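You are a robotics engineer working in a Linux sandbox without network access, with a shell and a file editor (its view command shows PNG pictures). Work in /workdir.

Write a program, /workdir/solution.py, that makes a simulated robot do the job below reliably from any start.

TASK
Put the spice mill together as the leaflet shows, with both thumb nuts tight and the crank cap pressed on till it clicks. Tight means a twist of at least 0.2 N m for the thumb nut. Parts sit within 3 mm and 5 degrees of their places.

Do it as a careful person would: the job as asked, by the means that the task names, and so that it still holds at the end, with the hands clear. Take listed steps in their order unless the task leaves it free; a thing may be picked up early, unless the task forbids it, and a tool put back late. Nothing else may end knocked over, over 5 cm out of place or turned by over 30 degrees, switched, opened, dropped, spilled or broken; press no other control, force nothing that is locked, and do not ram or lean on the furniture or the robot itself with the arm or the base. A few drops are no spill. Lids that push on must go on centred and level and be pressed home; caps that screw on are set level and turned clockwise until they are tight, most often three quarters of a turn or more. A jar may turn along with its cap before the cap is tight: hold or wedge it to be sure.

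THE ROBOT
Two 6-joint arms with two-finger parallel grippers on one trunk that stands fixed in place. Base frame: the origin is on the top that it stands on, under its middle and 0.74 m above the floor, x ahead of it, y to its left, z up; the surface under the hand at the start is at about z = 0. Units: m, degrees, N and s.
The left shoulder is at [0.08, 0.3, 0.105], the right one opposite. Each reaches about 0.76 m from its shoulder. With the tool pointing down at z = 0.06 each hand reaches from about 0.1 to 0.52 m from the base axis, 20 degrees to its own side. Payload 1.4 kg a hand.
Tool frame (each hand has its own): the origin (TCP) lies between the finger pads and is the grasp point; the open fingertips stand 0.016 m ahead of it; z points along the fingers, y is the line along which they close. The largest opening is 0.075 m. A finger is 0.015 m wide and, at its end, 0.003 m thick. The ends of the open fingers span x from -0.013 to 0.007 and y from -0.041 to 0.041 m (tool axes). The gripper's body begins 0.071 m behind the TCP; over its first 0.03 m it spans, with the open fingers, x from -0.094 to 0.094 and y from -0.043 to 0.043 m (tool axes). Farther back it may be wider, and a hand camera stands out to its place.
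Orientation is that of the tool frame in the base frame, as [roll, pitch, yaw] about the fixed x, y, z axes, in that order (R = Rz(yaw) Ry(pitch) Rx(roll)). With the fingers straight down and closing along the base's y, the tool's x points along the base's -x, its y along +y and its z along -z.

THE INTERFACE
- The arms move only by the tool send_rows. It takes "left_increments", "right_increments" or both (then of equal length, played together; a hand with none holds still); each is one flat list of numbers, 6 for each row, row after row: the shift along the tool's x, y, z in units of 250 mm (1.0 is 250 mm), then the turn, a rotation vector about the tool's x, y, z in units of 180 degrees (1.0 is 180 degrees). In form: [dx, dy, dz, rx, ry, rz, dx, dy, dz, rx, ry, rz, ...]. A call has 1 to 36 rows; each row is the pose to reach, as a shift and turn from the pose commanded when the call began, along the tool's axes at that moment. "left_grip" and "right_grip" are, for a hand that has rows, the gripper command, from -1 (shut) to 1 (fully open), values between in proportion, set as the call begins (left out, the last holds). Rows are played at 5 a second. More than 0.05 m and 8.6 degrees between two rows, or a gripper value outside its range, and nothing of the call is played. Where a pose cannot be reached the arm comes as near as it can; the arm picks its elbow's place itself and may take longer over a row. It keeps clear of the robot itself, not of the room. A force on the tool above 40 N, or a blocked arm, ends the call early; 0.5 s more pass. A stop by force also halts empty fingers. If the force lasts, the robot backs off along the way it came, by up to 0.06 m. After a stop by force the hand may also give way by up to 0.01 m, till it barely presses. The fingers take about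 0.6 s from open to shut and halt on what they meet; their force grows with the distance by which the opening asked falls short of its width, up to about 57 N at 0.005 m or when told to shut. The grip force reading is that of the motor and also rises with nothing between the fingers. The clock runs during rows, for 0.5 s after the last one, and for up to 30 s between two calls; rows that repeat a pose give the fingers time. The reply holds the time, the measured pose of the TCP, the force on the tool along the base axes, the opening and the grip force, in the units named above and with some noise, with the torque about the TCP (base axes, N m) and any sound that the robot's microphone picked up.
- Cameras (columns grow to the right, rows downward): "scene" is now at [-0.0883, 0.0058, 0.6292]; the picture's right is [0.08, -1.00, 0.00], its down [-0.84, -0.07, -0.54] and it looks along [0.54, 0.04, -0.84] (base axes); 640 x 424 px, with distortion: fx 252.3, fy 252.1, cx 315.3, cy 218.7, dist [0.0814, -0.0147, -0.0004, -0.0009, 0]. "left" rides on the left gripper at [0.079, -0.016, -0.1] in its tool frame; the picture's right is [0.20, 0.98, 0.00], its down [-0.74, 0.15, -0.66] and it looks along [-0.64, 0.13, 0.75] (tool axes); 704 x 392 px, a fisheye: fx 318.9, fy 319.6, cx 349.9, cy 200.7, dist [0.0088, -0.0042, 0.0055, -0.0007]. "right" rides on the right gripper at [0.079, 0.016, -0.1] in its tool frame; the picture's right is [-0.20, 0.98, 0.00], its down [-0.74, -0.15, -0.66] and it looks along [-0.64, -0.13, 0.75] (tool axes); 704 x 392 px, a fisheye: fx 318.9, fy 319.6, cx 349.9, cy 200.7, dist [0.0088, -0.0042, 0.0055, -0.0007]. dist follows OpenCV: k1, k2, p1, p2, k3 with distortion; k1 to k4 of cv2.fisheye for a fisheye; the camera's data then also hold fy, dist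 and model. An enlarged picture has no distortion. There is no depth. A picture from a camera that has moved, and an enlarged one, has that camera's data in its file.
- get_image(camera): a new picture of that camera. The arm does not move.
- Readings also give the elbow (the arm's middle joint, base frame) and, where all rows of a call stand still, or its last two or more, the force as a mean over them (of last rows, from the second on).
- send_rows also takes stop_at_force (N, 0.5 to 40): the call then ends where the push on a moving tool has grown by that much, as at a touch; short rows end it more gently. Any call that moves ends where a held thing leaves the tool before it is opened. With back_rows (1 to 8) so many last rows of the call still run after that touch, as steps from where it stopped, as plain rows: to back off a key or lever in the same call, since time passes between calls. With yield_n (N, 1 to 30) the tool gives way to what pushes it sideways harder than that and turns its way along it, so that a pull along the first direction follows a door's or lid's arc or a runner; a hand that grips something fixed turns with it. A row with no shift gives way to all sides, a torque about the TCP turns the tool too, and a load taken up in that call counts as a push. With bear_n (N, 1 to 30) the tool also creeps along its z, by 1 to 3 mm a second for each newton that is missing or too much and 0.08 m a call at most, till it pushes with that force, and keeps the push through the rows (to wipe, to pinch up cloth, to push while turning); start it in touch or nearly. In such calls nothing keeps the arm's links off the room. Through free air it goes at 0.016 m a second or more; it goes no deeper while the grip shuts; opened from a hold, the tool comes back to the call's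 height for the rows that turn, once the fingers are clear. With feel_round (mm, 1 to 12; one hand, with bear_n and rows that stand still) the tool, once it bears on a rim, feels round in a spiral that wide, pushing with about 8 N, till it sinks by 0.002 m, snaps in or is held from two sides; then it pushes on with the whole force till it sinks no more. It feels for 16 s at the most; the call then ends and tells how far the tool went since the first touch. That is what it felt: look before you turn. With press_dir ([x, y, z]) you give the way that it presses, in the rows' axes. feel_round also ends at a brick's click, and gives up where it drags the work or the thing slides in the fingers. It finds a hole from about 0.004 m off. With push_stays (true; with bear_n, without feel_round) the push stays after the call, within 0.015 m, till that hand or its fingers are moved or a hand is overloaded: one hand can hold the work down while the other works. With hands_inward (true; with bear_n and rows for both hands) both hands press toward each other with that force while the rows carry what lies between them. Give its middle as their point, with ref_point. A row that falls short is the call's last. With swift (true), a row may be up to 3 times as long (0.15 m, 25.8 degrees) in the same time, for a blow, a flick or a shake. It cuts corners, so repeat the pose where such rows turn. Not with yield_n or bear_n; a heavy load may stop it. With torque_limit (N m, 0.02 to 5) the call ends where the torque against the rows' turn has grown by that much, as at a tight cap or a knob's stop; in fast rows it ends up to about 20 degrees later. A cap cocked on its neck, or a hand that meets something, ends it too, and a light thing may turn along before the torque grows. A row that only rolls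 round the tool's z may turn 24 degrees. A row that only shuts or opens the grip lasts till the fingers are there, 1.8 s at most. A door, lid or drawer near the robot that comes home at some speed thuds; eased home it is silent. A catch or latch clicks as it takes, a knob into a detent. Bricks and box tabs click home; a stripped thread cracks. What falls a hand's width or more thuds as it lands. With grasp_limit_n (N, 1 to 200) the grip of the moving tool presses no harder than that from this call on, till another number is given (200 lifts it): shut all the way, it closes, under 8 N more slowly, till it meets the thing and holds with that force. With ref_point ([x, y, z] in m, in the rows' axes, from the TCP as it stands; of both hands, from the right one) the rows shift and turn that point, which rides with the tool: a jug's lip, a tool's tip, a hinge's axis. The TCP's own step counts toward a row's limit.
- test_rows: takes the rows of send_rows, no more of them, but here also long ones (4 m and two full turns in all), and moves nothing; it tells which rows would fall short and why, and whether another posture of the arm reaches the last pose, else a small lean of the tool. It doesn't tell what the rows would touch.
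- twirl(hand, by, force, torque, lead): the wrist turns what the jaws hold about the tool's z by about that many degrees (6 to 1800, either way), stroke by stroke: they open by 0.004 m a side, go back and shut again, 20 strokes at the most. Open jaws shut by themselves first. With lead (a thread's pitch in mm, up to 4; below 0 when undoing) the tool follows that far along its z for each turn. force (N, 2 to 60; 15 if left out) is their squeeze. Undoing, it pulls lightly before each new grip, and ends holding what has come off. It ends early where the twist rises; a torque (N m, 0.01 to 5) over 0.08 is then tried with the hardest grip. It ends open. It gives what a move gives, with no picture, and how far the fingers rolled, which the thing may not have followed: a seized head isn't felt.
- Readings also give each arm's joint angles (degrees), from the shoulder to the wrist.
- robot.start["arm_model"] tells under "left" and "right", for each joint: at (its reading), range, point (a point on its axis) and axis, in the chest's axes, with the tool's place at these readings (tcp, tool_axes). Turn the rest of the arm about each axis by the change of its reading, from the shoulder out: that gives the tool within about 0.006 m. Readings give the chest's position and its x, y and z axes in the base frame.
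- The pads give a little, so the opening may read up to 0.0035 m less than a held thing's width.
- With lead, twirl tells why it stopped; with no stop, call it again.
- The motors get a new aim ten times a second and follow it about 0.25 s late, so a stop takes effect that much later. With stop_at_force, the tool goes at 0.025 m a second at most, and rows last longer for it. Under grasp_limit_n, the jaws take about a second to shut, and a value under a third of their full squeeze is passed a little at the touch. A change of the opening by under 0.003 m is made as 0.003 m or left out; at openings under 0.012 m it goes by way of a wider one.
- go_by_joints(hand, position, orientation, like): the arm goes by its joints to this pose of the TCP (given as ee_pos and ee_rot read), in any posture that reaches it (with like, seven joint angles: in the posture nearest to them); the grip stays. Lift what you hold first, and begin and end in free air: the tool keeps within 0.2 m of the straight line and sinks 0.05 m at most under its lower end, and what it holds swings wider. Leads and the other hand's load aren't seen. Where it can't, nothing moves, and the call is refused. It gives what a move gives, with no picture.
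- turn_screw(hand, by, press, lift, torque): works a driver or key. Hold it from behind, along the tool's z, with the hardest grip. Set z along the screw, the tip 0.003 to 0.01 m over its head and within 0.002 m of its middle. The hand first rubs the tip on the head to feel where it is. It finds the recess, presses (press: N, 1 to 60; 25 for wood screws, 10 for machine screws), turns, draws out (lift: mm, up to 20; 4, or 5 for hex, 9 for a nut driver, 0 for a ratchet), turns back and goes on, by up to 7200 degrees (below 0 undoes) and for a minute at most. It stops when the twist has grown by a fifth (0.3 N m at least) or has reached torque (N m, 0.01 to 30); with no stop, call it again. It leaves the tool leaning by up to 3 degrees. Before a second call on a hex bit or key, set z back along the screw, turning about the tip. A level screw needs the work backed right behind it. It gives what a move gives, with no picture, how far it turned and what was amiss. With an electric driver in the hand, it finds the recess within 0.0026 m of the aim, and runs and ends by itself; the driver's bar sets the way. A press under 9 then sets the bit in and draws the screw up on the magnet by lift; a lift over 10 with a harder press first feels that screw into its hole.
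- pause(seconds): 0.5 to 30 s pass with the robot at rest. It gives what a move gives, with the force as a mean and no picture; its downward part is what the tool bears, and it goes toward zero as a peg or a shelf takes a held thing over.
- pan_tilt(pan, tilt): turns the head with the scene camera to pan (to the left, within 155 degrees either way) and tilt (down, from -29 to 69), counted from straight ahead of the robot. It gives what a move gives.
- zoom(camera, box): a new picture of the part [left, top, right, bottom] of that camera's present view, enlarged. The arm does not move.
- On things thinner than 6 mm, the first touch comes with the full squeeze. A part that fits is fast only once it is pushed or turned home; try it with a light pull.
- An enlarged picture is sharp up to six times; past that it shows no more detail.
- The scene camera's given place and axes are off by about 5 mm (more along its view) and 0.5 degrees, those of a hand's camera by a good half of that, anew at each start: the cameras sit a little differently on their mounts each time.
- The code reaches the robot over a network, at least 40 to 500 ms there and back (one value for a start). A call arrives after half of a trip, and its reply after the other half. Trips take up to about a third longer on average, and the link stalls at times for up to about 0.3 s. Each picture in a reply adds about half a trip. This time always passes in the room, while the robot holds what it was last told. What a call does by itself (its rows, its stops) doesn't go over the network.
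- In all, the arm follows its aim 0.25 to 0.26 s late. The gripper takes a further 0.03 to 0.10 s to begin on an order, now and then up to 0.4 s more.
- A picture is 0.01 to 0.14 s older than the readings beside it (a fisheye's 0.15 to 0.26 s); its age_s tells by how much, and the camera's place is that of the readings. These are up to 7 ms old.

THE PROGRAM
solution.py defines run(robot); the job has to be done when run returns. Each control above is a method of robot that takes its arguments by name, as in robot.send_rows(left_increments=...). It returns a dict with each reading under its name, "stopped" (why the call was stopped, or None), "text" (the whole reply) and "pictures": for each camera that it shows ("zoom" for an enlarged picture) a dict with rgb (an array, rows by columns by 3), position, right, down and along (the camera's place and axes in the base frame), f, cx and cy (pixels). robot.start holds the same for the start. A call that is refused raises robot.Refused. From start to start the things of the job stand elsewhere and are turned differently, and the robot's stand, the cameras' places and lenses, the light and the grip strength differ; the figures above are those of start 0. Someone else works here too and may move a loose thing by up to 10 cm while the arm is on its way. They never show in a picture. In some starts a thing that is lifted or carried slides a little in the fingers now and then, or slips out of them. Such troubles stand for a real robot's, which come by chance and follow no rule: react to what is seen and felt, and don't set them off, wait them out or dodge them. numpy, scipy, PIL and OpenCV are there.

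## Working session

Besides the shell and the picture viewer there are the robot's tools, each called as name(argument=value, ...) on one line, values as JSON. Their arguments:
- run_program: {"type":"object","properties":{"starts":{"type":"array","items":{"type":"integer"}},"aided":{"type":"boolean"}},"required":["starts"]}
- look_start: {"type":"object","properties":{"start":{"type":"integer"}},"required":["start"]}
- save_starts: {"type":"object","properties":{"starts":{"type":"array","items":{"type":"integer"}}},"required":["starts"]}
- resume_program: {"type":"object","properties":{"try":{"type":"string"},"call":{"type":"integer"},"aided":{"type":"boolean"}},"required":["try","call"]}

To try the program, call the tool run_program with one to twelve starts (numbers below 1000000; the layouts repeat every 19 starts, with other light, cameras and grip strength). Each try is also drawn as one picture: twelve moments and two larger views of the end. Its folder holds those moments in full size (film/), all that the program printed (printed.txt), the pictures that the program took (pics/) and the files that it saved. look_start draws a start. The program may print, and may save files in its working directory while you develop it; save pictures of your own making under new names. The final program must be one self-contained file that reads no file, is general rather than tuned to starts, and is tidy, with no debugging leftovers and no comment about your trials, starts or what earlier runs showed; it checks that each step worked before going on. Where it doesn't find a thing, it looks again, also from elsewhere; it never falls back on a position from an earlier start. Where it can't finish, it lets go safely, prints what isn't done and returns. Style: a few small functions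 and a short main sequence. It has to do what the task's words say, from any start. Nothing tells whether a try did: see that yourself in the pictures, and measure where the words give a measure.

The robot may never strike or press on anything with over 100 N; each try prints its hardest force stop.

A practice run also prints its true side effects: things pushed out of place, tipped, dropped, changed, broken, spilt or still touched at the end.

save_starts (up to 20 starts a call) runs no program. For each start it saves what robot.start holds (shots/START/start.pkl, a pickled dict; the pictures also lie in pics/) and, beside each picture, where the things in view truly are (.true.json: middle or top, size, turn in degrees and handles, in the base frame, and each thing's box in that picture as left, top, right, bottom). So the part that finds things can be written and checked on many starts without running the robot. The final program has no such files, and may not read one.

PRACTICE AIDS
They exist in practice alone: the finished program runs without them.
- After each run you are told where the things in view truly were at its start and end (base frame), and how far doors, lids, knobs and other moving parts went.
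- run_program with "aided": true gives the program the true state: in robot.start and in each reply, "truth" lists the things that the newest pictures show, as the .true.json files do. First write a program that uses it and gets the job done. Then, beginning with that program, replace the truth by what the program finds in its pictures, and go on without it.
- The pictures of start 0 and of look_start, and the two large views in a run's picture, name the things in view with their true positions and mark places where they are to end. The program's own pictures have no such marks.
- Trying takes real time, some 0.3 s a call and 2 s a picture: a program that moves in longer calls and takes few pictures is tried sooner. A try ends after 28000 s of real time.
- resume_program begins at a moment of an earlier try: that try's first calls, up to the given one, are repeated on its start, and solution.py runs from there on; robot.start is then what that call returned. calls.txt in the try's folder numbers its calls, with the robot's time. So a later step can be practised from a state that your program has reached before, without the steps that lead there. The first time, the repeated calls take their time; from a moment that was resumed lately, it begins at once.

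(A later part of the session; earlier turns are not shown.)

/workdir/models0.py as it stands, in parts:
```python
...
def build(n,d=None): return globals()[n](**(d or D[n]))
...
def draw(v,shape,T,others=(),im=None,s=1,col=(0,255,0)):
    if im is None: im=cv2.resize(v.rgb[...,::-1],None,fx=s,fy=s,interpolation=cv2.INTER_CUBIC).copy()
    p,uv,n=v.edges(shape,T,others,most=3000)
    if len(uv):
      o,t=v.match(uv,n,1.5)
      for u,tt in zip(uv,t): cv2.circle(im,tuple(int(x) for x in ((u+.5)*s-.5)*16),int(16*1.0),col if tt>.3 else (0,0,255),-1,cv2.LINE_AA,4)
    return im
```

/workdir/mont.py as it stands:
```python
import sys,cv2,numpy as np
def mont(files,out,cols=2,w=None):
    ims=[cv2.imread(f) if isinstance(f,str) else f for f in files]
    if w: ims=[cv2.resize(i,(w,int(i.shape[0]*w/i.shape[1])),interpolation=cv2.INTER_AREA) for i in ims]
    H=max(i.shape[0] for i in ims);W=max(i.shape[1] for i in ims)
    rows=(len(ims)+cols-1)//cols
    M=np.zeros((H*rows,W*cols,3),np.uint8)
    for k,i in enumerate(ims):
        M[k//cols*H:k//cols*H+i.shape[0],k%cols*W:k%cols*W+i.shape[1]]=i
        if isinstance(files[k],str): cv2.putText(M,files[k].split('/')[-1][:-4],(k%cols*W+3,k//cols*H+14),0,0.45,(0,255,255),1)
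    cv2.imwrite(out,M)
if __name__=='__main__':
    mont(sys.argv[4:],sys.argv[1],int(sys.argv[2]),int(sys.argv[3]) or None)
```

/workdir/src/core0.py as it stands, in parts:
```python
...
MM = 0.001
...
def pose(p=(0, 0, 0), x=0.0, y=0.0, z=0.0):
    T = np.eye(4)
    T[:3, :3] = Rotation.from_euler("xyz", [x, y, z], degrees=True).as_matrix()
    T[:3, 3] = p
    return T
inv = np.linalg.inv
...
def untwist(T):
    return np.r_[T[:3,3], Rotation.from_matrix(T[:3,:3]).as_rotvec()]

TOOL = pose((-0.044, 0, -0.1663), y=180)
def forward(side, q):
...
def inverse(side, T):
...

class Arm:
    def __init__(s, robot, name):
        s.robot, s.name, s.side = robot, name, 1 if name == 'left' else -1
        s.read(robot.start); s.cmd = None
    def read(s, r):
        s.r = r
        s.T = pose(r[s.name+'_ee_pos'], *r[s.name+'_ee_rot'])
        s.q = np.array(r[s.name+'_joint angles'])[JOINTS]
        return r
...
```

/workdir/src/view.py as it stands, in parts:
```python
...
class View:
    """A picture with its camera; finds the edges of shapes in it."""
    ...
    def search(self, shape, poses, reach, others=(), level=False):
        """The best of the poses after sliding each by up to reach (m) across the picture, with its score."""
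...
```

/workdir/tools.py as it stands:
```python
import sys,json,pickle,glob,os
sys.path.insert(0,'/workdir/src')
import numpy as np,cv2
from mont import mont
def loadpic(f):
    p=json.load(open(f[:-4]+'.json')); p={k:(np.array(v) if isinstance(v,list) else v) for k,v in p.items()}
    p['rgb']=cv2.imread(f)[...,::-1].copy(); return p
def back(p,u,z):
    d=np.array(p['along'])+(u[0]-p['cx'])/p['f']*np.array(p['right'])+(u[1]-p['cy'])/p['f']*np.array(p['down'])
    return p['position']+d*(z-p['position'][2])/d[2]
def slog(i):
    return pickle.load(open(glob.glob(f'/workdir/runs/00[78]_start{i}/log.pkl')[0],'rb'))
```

View /workdir/tmp/a.png

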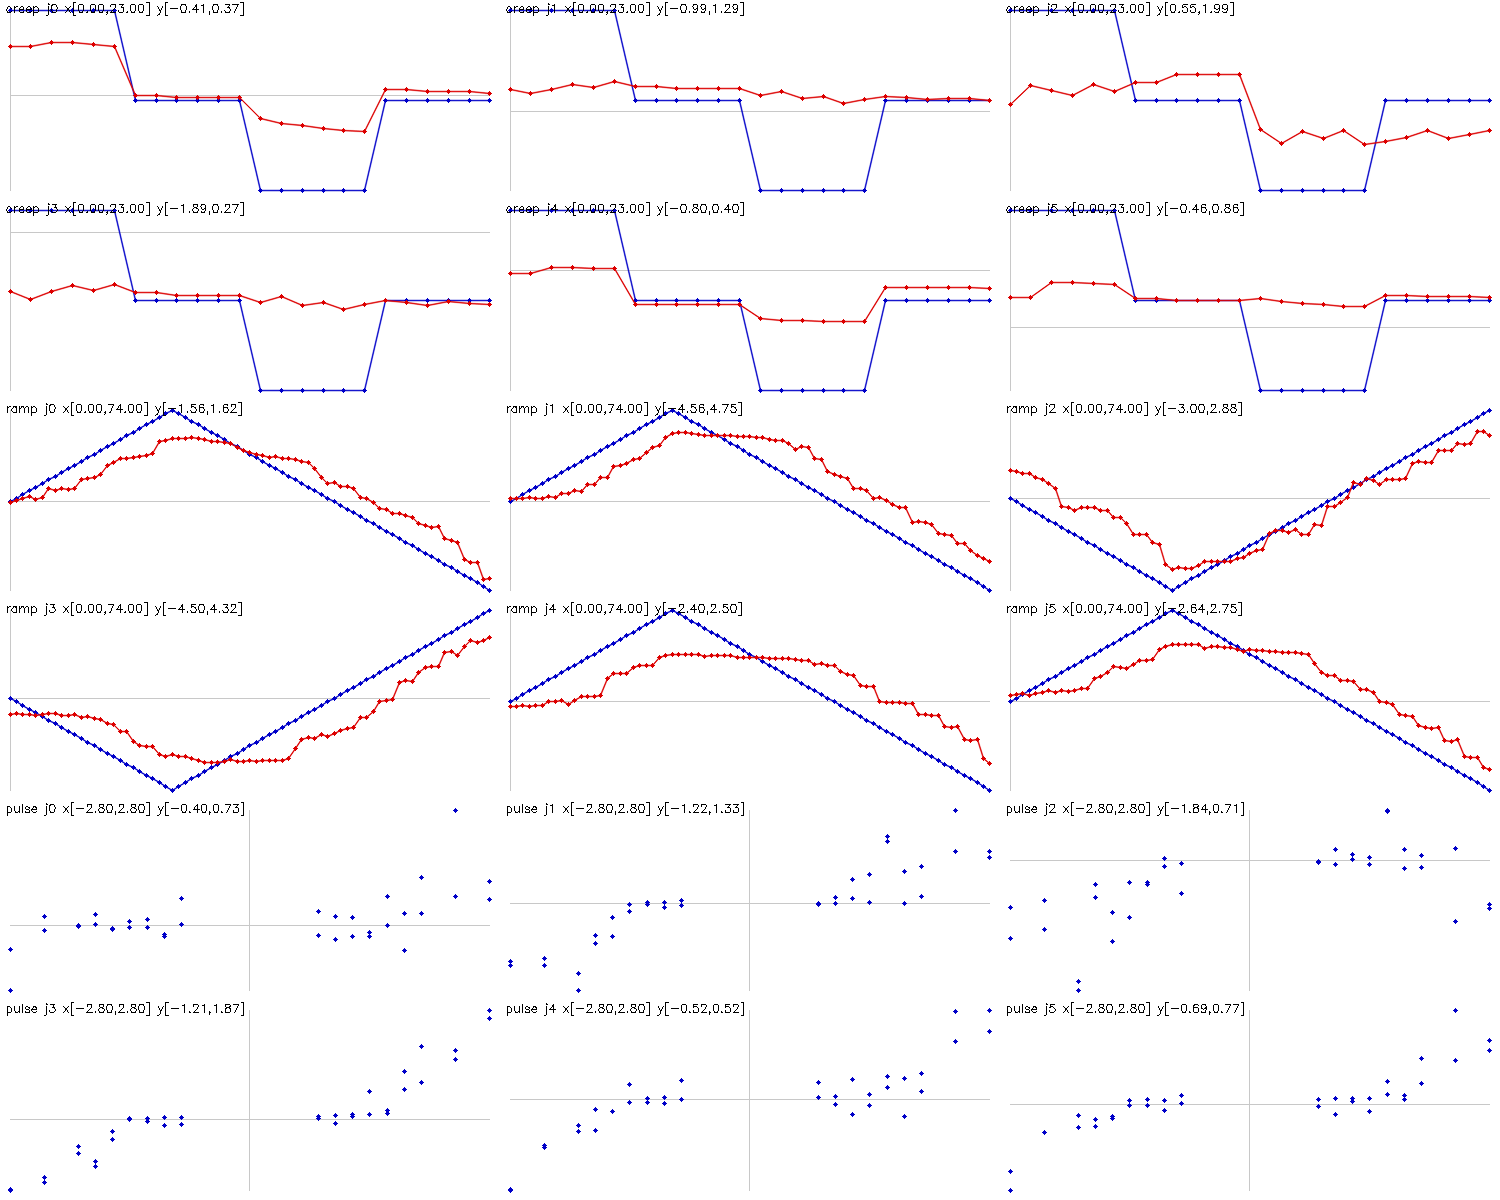

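```bash
cd /workdir; python3 - <<'E'
s=open('src/core0.py').read()
a=s.index('TOOL = pose'); b=s.index('class Arm')
open('kin1.py','w').write(s[a:b])
E
cat > calib_an.py <<'E'
from tools import *
from models0 import *
exec(open('kin1.py').read())
np.set_printoptions(precision=2,suppress=True,linewidth=160)
sh=build('mill'); M=pose((0.3255,-0.02,0)); data=[]; ims=[]
for st in (3,4,13):
    log,fr=pickle.load(open(f'runs/010_start{st}/log.pkl','rb'))
    for tag,h,rd,r in log:
        if tag!='mill': continue
        v=View(r['pictures'][h]); Tr=pose(rd[h+'_ee_pos'],*rd[h+'_ee_rot'])
        cands=[pose(Tr[:3,3]+[0,0,dz])@pose(x=a,y=b,z=c)@pose(-Tr[:3,3])@M for a in (-4,0,4) for b in (-4,0,4) for c in (-3,0,3) for dz in (-.006,.006)]
        T,s=v.search(sh,cands,0.02); T,q=v.fit(sh,T,[10,10,10,5,5,5],slack=4*MM);T,q=v.fit(sh,T,[10,10,10,5,5,5],slack=2*MM)
        Tt=M@inv(T)@Tr; e=untwist(inv(Tr)@Tt)
        qq=np.array(rd[h+'_joint angles'])[[0,1,3,4,5,6]]; sd=1 if h=='left' else -1
        data.append((st,h,qq,rd['cmd'],Tr,Tt,q,T,v.data))
        if st!=4: print(st,h[0],f'{s:.2f} {q:.2f}',qq.round(),(Tt[:3,3]-Tr[:3,3])*1000,np.degrees(Tr[:3,:3]@e[3:]),'dq',inverse(sd,Tt)-inverse(sd,Tr))
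        if len(ims)<6: ims.append(draw(v,sh,T))
mont(ims,'tmp/a.png',2); pickle.dump(data,open('tmp/calib.pkl','wb'))
E
python3 calib_an.py
```

```text
3 l 0.63 0.60 [ 55.  12.  86.  62.  85. -23.] [ 3.61 -5.65 10.06] [-0.41  3.47 -2.38] dq [-1.52  3.66 -7.17  5.55 -4.18 -2.69]
3 l 0.74 0.81 [ 53.  25.  64.  68. 106.  78.] [-5.56 -2.94  1.41] [-1.14 -1.38 -1.42] dq [ 0.85 -2.31  3.66 -3.3   0.17 -0.72]
3 l 0.56 0.80 [ 46.  13.  80.  76.  77. -53.] [ -2.97 -10.29   2.34] [-1.7  -0.99 -0.81] dq [ 1.3  -0.58  0.39 -1.86 -0.32  0.58]
3 l 0.75 0.80 [42. 15. 76. 71. 90. 59.] [-1.81 -2.41  1.97] [-1.51 -1.07 -0.93] dq [ 0.21 -1.53  1.95 -2.22 -0.62 -0.54]
3 l 0.74 0.82 [44. 33. 55. 81. 91. 81.] [-0.9  -0.03  0.96] [-1.7  -0.97 -0.58] dq [-0.18 -2.53  4.19 -3.55 -0.73 -0.61]
3 l 0.75 0.87 [ 55.  22.  67.  72. 102.  20.] [-0.53 -7.13  0.93] [-1.19 -0.64 -0.26] dq [ 0.58 -0.02  0.02 -1.27 -0.04  0.37]
3 l 0.71 0.77 [ 59.  16.  78.  71. 111.  87.] [-2.6  -2.56 -0.43] [-0.85 -0.46 -0.52] dq [ 0.49 -0.83  1.41 -1.55 -0.04 -0.02]
3 l 0.74 0.81 [47. 19. 74. 65. 80. 19.] [-1.08 -5.66  2.08] [-1.33 -1.46 -0.7 ] dq [ 0.72 -0.98  1.24 -2.22  0.16 -0.05]
3 l 0.73 0.81 [ 44.  22.  66.  71.  68. -54.] [-4.09 -8.94  4.13] [-1.9  -1.6  -0.51] dq [ 1.22 -1.71  2.16 -3.22  0.05  0.8 ]
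3 l 0.57 0.74 [ 52.  17.  82.  70.  86. -65.] [-4.07 -9.41  0.74] [-1.97 -0.54 -0.42] dq [ 1.04 -0.76  0.99 -2.18 -0.63  0.77]
3 l 0.66 0.84 [ 66.  19.  78.  66. 107.   3.] [-2.05 -7.91 -0.05] [-1.41 -0.42 -0.53] dq [ 0.68  0.    0.13 -1.53 -0.12  0.21]
3 l 0.65 0.70 [ 54.   8.  90.  63.  97. -46.] [ -5.44 -10.78  -0.22] [-1.76 -1.57 -0.67] dq [ 1.92 -0.98  1.68 -2.9   0.68  1.1 ]
3 l 0.58 0.74 [ 49.  11.  88.  63.  90. -66.] [-4.7  -9.56  2.54] [-1.59 -0.95 -0.89] dq [ 1.39 -0.84  0.82 -1.81 -0.13  0.58]
3 l 0.74 0.83 [50. 27. 64. 64. 85. 28.] [ 1.9  -3.84  1.24] [-0.99 -1.31 -0.5 ] dq [ 0.24 -0.54  0.9  -1.92  0.23 -0.4 ]
3 r 0.70 0.82 [ 63.  21.  72.  68. 115.  25.] [-8.1   8.44  1.88] [ 0.82 -1.79  0.14] dq [ 2.15 -0.31  0.44 -0.9   1.84  1.67]
3 r 0.67 0.78 [55. 22. 72. 79. 95. 42.] [-4.43  8.78  0.8 ] [ 0.4  -2.24 -0.03] dq [ 2.05 -0.36  0.25 -1.27  1.92  1.82]
3 r 0.74 0.88 [ 52.  20.  74.  75. 116.  46.] [-6.26  8.95  2.49] [ 0.52 -1.77  0.17] dq [ 2.09 -0.37  0.19 -0.46  1.49  1.85]
3 r 0.74 0.84 [40.  6. 93. 57. 90. 45.] [-4.35  4.98  5.14] [ 0.23 -2.05 -0.14] dq [ 1.75 -1.48  0.83 -1.03  1.84  1.23]
3 r 0.74 0.81 [45. 14. 77. 80. 98. 35.] [-3.13  6.8   2.42] [ 0.8  -1.94 -0.39] dq [ 1.59 -1.09  0.81 -1.36  1.14  1.85]
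3 r 0.71 0.82 [ 62.  20.  74.  71. 104.   8.] [-5.43  7.14  2.16] [ 1.23 -1.66 -0.16] dq [ 1.63 -0.79  0.84 -1.52  1.35  1.53]
3 r 0.61 0.83 [ 44.   7.  84.  71.  70. -56.] [-4.81  7.5   4.73] [ 0.4  -2.07 -0.17] dq [ 2.21 -1.23  0.63 -1.8   1.9   1.96]
3 r 0.74 0.81 [46.  6. 93. 55. 91. 17.] [-3.91  5.09  4.22] [ 0.65 -2.07 -0.14] dq [ 1.65 -1.45  1.11 -1.53  1.73  1.14]
3 r 0.72 0.83 [ 59.  24.  69.  73. 100.  19.] [-5.33  8.19  1.82] [ 0.94 -1.63 -0.03] dq [ 1.68 -0.53  0.53 -1.36  1.33  1.44]
3 r 0.72 0.78 [53. 17. 74. 74. 90. 29.] [-4.52  8.51  2.07] [ 0.47 -2.01 -0.02] dq [ 2.01 -0.47  0.23 -1.29  1.88  1.55]
3 r 0.74 0.82 [44.  7. 89. 69. 96. 41.] [-4.89  6.37  3.36] [ 0.5  -1.88  0.27] dq [ 1.94 -1.2   0.76 -1.09  1.41  1.34]
3 r 0.70 0.80 [ 64.  17.  79.  65. 114.  22.] [-6.85  7.28  2.71] [ 1.12 -1.54 -0.08] dq [ 1.85 -0.46  0.37 -0.88  1.51  1.67]
3 r 0.61 0.73 [ 51.  21.  74.  76.  80. -16.] [-4.6   8.34  0.96] [ 0.88 -2.57 -0.29] dq [ 2.02 -1.53  1.81 -2.87  1.87  2.03]
3 r 0.72 0.80 [51. 17. 80. 67. 91. 34.] [-4.41  7.12  2.07] [ 0.38 -1.78  0.02] dq [ 1.75 -0.65  0.48 -1.18  1.62  1.32]
13 l 0.63 0.71 [ 55.  13.  86.  61.  85. -23.] [-13.7   -7.94   5.28] [-3.72 -2.14  0.27] dq [ 2.49 -4.25  4.82 -5.07  0.81  2.66]
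13 l 0.57 0.63 [ 53.  24.  65.  68. 107.  78.] [ -4.28 -16.12  12.72] [-4.43  3.3   1.3 ] dq [-0.07  2.29 -5.9   2.87 -4.4   3.31]
13 l 0.59 0.81 [ 47.  13.  80.  76.  77. -53.] [-12.    -7.06   5.59] [-3.61 -2.7   0.21] dq [ 2.14 -5.03  5.28 -5.28  0.13  2.45]
13 l 0.59 0.77 [42. 15. 76. 71. 90. 60.] [-12.38 -13.2    9.64] [-3.58 -2.5  -0.1 ] dq [ 2.53 -3.82  3.75 -4.21  0.01  2.59]
13 l 0.63 0.79 [44. 33. 53. 82. 91. 82.] [-10.46 -12.89   7.8 ] [-3.69 -3.26 -0.11] dq [ 2.15 -5.31  7.54 -7.1   0.19  2.06]
13 l 0.64 0.85 [ 55.  23.  67.  71. 102.  20.] [-15.71 -12.68   4.52] [-3.8  -1.77  0.4 ] dq [ 2.73 -3.6   4.59 -4.44  0.52  3.22]
13 l 0.52 0.77 [ 59.  16.  78.  70. 111.  87.] [-14.06 -17.46   6.73] [-3.86 -1.41  0.12] dq [ 3.02 -1.45  1.33 -2.68  0.32  3.42]
13 l 0.66 0.80 [47. 18. 74. 65. 80. 19.] [-15.02 -10.06   7.98] [-3.46 -2.53 -0.1 ] dq [ 2.56 -4.68  5.39 -5.37  0.64  2.44]
13 l 0.69 0.81 [ 44.  22.  66.  71.  68. -55.] [-11.62  -4.19   6.96] [-3.89 -2.7   0.21] dq [ 1.33 -6.3   8.45 -7.52 -0.18  1.91]
13 l 0.55 0.77 [ 52.  17.  82.  70.  86. -65.] [-10.61  -6.34   5.  ] [-3.97 -1.9   0.45] dq [ 1.58 -4.43  5.06 -5.12 -0.39  2.2 ]
13 l 0.57 0.80 [ 66.  18.  79.  66. 107.   3.] [-18.17 -10.94   2.15] [-4.05 -1.12  0.31] dq [ 3.03 -2.9   3.65 -3.91  0.59  3.47]
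13 l 0.58 0.76 [ 54.   8.  91.  62.  97. -47.] [-14.7   -7.77   4.14] [-4.2  -2.73  0.14] dq [ 2.86 -4.74  5.32 -5.2   0.94  2.88]
13 l 0.56 0.73 [ 49.  10.  88.  63.  90. -66.] [-11.54  -5.42   7.52] [-3.78 -2.56 -0.01] dq [ 1.87 -4.76  4.9  -4.69  0.2   1.91]
13 l 0.61 0.85 [50. 28. 64. 64. 85. 28.] [-12.95 -10.3    7.62] [-3.09 -2.23  0.27] dq [ 2.24 -4.06  5.35 -5.3   0.98  2.33]
13 r 0.60 0.81 [ 64.  21.  73.  68. 115.  25.] [ 5.98 -7.99 -4.29] [-3.36  1.97  3.6 ] dq [-1.49  1.23 -1.05  1.52 -1.72 -5.27]
13 r 0.64 0.77 [56. 21. 73. 78. 95. 42.] [ 3.24 -7.34 -3.69] [-1.86  1.52  3.86] dq [-0.97  1.47 -1.12  1.66 -0.72 -4.8 ]
13 r 0.70 0.84 [ 53.  20.  73.  76. 116.  47.] [ 1.46 -7.14 -3.83] [-2.88  3.15  3.51] dq [-1.14  1.71 -1.65  2.02 -1.51 -4.93]
13 r 0.70 0.85 [40.  6. 93. 57. 90. 45.] [ 0.35 -6.61 -5.5 ] [-1.83  1.29  3.84] dq [-1.03  1.5  -1.07  1.77 -1.36 -4.71]
13 r 0.70 0.78 [45. 14. 77. 81. 98. 35.] [ 2.26 -6.76 -2.13] [-1.18  2.25  3.32] dq [-1.29  1.43 -1.24  1.63 -1.3  -4.52]
13 r 0.61 0.76 [ 62.  20.  74.  71. 104.   8.] [ 6.32 -6.51 -4.76] [-2.22  1.63  3.43] dq [-1.44  1.16 -0.63  1.09 -1.52 -4.77]
13 r 0.62 0.81 [ 44.   7.  84.  70.  70. -56.] [ 1.73  3.07 -2.76] [-0.38  0.38  3.51] dq [-0.16  1.87 -1.74  1.72 -1.16 -3.72]
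13 r 0.66 0.82 [46.  7. 93. 55. 91. 17.] [ 4.   -6.59 -5.17] [-1.66  1.07  3.83] dq [-1.39  1.47 -0.95  1.4  -1.74 -4.95]
13 r 0.61 0.80 [ 58.  24.  68.  73. 100.  19.] [ 5.58 -7.55 -3.77] [-1.89  1.86  3.8 ] dq [-1.48  1.31 -1.15  1.61 -1.75 -5.08]
13 r 0.65 0.74 [53. 17. 74. 73. 90. 29.] [ 3.17 -6.72 -4.95] [-1.65  1.07  3.95] dq [-1.02  1.33 -0.82  1.48 -1.14 -4.84]
13 r 0.67 0.80 [44.  7. 89. 69. 96. 42.] [ 0.2  -6.35 -4.38] [-1.39  1.77  4.04] dq [-1.09  1.14 -0.5   1.17 -1.54 -4.92]
13 r 0.62 0.79 [ 64.  17.  79.  66. 114.  22.] [ 6.45 -8.35 -3.86] [-3.07  2.15  3.58] dq [-1.78  1.07 -0.91  1.44 -2.13 -5.38]
13 r 0.64 0.75 [ 51.  20.  75.  76.  80. -17.] [ 2.91 -1.02 -4.35] [-0.49  0.12  3.2 ] dq [-0.2   0.96 -0.34  0.42 -0.27 -3.44]
13 r 0.63 0.76 [51. 18. 80. 67. 92. 34.] [ 2.68 -7.07 -5.07] [-1.5   1.62  4.04] dq [-1.23  1.53 -1.08  1.69 -1.66 -5.  ]
```

View /workdir/tmp/a.png

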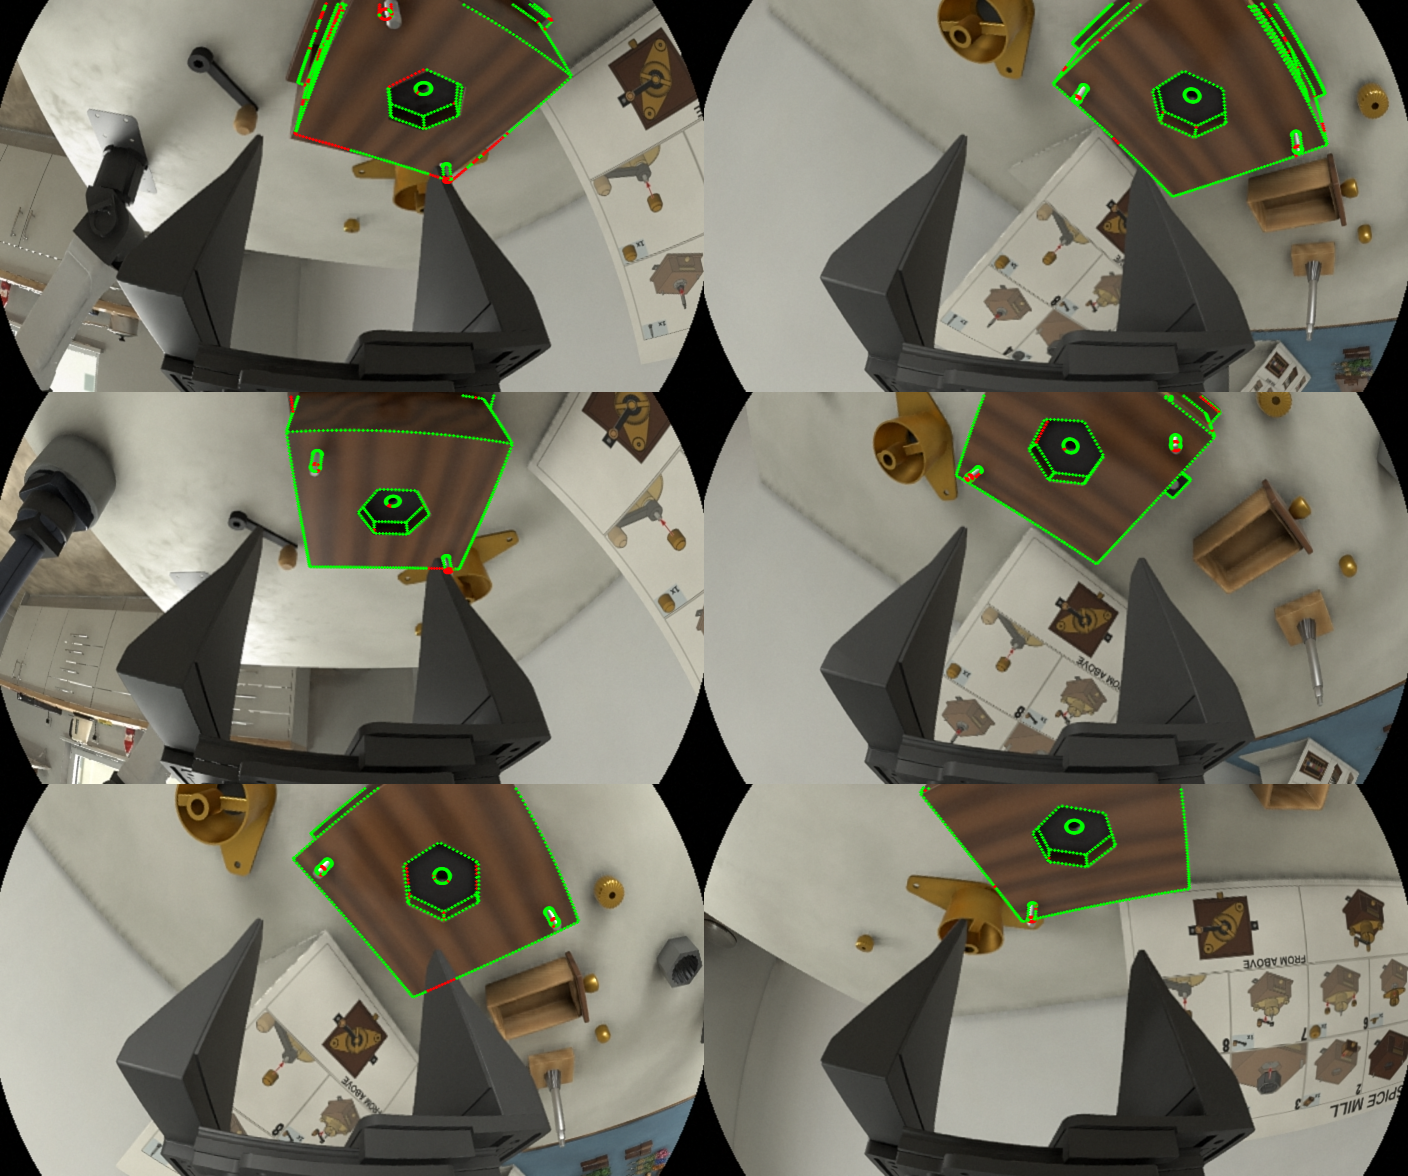

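```bash
cd /workdir && ls -la . src exp tmp && cat mk.sh && cat src/core0.py
```

```text
.:
total 84
drwxr-xr-x  9 agent agent 4096 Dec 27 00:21 .
drwxr-xr-x 22 root  root  4096 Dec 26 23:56 ..
-rw-r--r--  1 agent agent 3863 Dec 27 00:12 bundle.py
-rw-r--r--  1 agent agent 1149 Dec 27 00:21 calib_an.py
-rw-r--r--  1 agent agent 1169 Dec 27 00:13 dims.json
drwxr-xr-x  2 agent agent 4096 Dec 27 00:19 exp
-rw-r--r--  1 agent agent 1391 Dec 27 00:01 kin0.py
-rw-r--r--  1 agent agent 1041 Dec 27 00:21 kin1.py
-rwxr-xr-x  1 agent agent   44 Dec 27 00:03 mk.sh
-rw-r--r--  1 agent agent 3332 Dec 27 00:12 models0.py
-rw-r--r--  1 agent agent  733 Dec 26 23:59 mont.py
drwxr-xr-x  2 agent agent 4096 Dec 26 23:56 pics
-rw-r--r--  1 agent agent  855 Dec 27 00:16 plot.py
drwxr-xr-x 35 agent agent 4096 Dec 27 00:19 runs
drwxr-xr-x 21 agent agent 4096 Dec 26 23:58 shots
-rw-r--r--  1 agent agent 5432 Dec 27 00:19 solution.py
drwxr-xr-x  2 agent agent 4096 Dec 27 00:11 src
drwxr-xr-x  3 agent agent 4096 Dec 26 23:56 start0
drwxr-xr-x  2 agent agent 4096 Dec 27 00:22 tmp
-rw-r--r--  1 agent agent  574 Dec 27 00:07 tools.py

exp:
total 24
drwxr-xr-x 2 agent agent 4096 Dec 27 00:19 .
drwxr-xr-x 9 agent agent 4096 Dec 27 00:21 ..
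-rw-r--r-- 1 agent agent 1897 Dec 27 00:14 calib.py
-rw-r--r-- 1 agent agent 2127 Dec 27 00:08 close.py
-rw-r--r-- 1 agent agent 1387 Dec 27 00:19 fric.py
-rw-r--r-- 1 agent agent 1397 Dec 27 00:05 survey.py

src:
total 32
drwxr-xr-x 2 agent agent 4096 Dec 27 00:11 .
drwxr-xr-x 9 agent agent 4096 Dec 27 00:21 ..
-rw-r--r-- 1 agent agent   25 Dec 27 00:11 consts_v.py
-rw-r--r-- 1 agent agent 4045 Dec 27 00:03 core0.py
-rw-r--r-- 1 agent agent 1263 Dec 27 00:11 geo.py
-rw-r--r-- 1 agent agent 2945 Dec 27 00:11 shape.py
-rw-r--r-- 1 agent agent 6583 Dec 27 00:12 view.py

tmp:
total 205956
drwxr-xr-x 2 agent agent      4096 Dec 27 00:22 .
drwxr-xr-x 9 agent agent      4096 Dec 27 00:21 ..
-rw-r--r-- 1 agent agent   2142080 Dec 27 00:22 a.png
-rw-r--r-- 1 agent agent   2283550 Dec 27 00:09 b.png
-rw-r--r-- 1 agent agent  69640175 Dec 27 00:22 calib.pkl
-rw-r--r-- 1 agent agent 129733884 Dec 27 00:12 inst.pkl
-rw-r--r-- 1 agent agent   2385156 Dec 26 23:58 m0.png
-rw-r--r-- 1 agent agent   2475044 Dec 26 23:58 m1.png
-rw-r--r-- 1 agent agent   2216121 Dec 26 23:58 m2.png
#!/bin/bash
cat "$@" > /workdir/solution.py
import time, pickle
import cv2
import numpy as np
from scipy.spatial.transform import Rotation

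MM = 0.001
DOWN = np.diag([-1.0, 1.0, -1.0])
JOINTS = [0, 1, 3, 4, 5, 6]

def pose(p=(0, 0, 0), x=0.0, y=0.0, z=0.0):
    T = np.eye(4)
    T[:3, :3] = Rotation.from_euler("xyz", [x, y, z], degrees=True).as_matrix()
    T[:3, 3] = p
    return T
inv = np.linalg.inv
def apply(T, pts):
    return np.asarray(pts) @ T[:3, :3].T + T[:3, 3]
def twist(v):
    T = np.eye(4); T[:3,:3]=Rotation.from_rotvec(v[3:]).as_matrix(); T[:3,3]=v[:3]; return T
def untwist(T):
    return np.r_[T[:3,3], Rotation.from_matrix(T[:3,:3]).as_rotvec()]

TOOL = pose((-0.044, 0, -0.1663), y=180)
def forward(side, q):
    """side +1 left"""
    return (pose((0.06, 0.3*side, 0.105), z=-side*q[0]) @ pose((0.02, 0, 0), y=q[1]) @ pose((0, 0, 0.264), y=q[2]-90)
            @ pose((0.245, 0, 0.06), y=q[3]-90) @ pose((0, 0, -0.074), x=side*(q[4]-90)) @ pose(z=side*q[5]) @ TOOL)
def inverse(side, T):
    W = T @ inv(TOOL)
    x, y, z = W[:3, 3] - (0.06, 0.3*side, 0.105)
    a = np.arctan2(y, x)
    pitch, b, c = Rotation.from_matrix(pose(z=-np.degrees(a))[:3, :3] @ W[:3, :3]).as_euler("YXZ")
    r, z = np.hypot(x, y) - 0.02 + 0.074*np.sin(pitch), z + 0.074*np.cos(pitch)
    d, fore = np.hypot(r, z), np.hypot(0.245, 0.06)
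    q2 = np.arctan2(r, z) - np.arccos(np.clip((0.264**2 + d*d - fore**2)/(2*0.264*d), -1, 1))
    q4 = np.arccos(np.clip((d*d - 0.264**2 - fore**2)/(2*0.264*fore), -1, 1)) + np.arctan2(0.06, 0.245)
    return np.degrees([-side*a, q2, q4, np.pi + pitch - q2 - q4, np.pi/2 + side*b, side*c])
LOW=np.array([-148,-88,2,-88,2,-118.]);HIGH=np.array([173,118,175,88,178,118.])

class Arm:
    def __init__(s, robot, name):
        s.robot, s.name, s.side = robot, name, 1 if name == 'left' else -1
        s.read(robot.start); s.cmd = None
    def read(s, r):
        s.r = r
        s.T = pose(r[s.name+'_ee_pos'], *r[s.name+'_ee_rot'])
        s.q = np.array(r[s.name+'_joint angles'])[JOINTS]
        return r
    def jump(s, T):
        s.read(s.robot.go_by_joints(hand=s.name, position=T[:3,3].tolist(), orientation=Rotation.from_matrix(T[:3,:3]).as_euler('xyz',degrees=True).tolist()))
        s.cmd = T
    def rows(s, poses, **kw):
        for k in range(0,len(poses),36):
            part=poses[k:k+36]
            v = [untwist(inv(s.cmd) @ T)/np.repeat([0.25, np.pi], 3) for T in part]
            r = s.read(s.robot.send_rows(**{s.name+'_increments': np.ravel(v).tolist()}, **kw))
            s.cmd = part[-1]
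            if r['stopped']: print('STOPPED',r['stopped']); break
        return r
    def joints(s, q, hold=0, **kw):
        q0 = inverse(s.side, s.cmd); q=np.array(q,float)
        n=1
        while True:
            P=[s.cmd]+[forward(s.side,q0+(q-q0)*k/n) for k in range(1,n+1)]
            d=np.array([untwist(inv(a)@b) for a,b in zip(P,P[1:])])
            if np.linalg.norm(d[:,:3],axis=1).max()<0.04 and np.linalg.norm(d[:,3:],axis=1).max()<0.14: break
            n+=1
        return s.rows(P[1:]+[P[-1]]*hold, **kw)
    def line(s, T, step=0.03, hold=0, **kw):
        d=untwist(inv(s.cmd)@T); n=int(max(np.linalg.norm(d[:3])/step,np.linalg.norm(d[3:])/0.14))+1
        return s.rows([s.cmd@twist(d*k/n) for k in range(1,n+1)]+[T]*hold, **kw)

def project(pic, pts, T=None):
    R=np.array([pic['right'],pic['down'],pic['along']])
    c=(np.asarray(pts,float)-pic['position'])@R.T
    m=pic.get('model')
    if m=='fisheye':
        r=np.hypot(c[...,0],c[...,1]); th=np.arctan2(r,c[...,2]); k=pic['dist']
        xy=c[...,:2]*(th*np.polyval([k[3],k[2],k[1],k[0],1],th*th)/np.maximum(r,1e-9))[...,None]
    else:
        xy=c[...,:2]/c[...,2:]
        if m:
            k=pic['dist']; r2=(xy**2).sum(-1,keepdims=True); x,y=xy[...,:1],xy[...,1:]
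            xy=xy*(1+k[0]*r2+k[1]*r2*r2+k[4]*r2**3)+np.concatenate([2*k[2]*x*y+k[3]*(r2+2*x*x),k[2]*(r2+2*y*y)+2*k[3]*x*y],-1)
    return xy*[pic['f'],pic.get('fy',pic['f'])]+[pic['cx'],pic['cy']]
def tool_down(p,yaw=0,tilt=0):
    return pose(p,z=yaw)@pose(y=-tilt)@pose(y=180)
```

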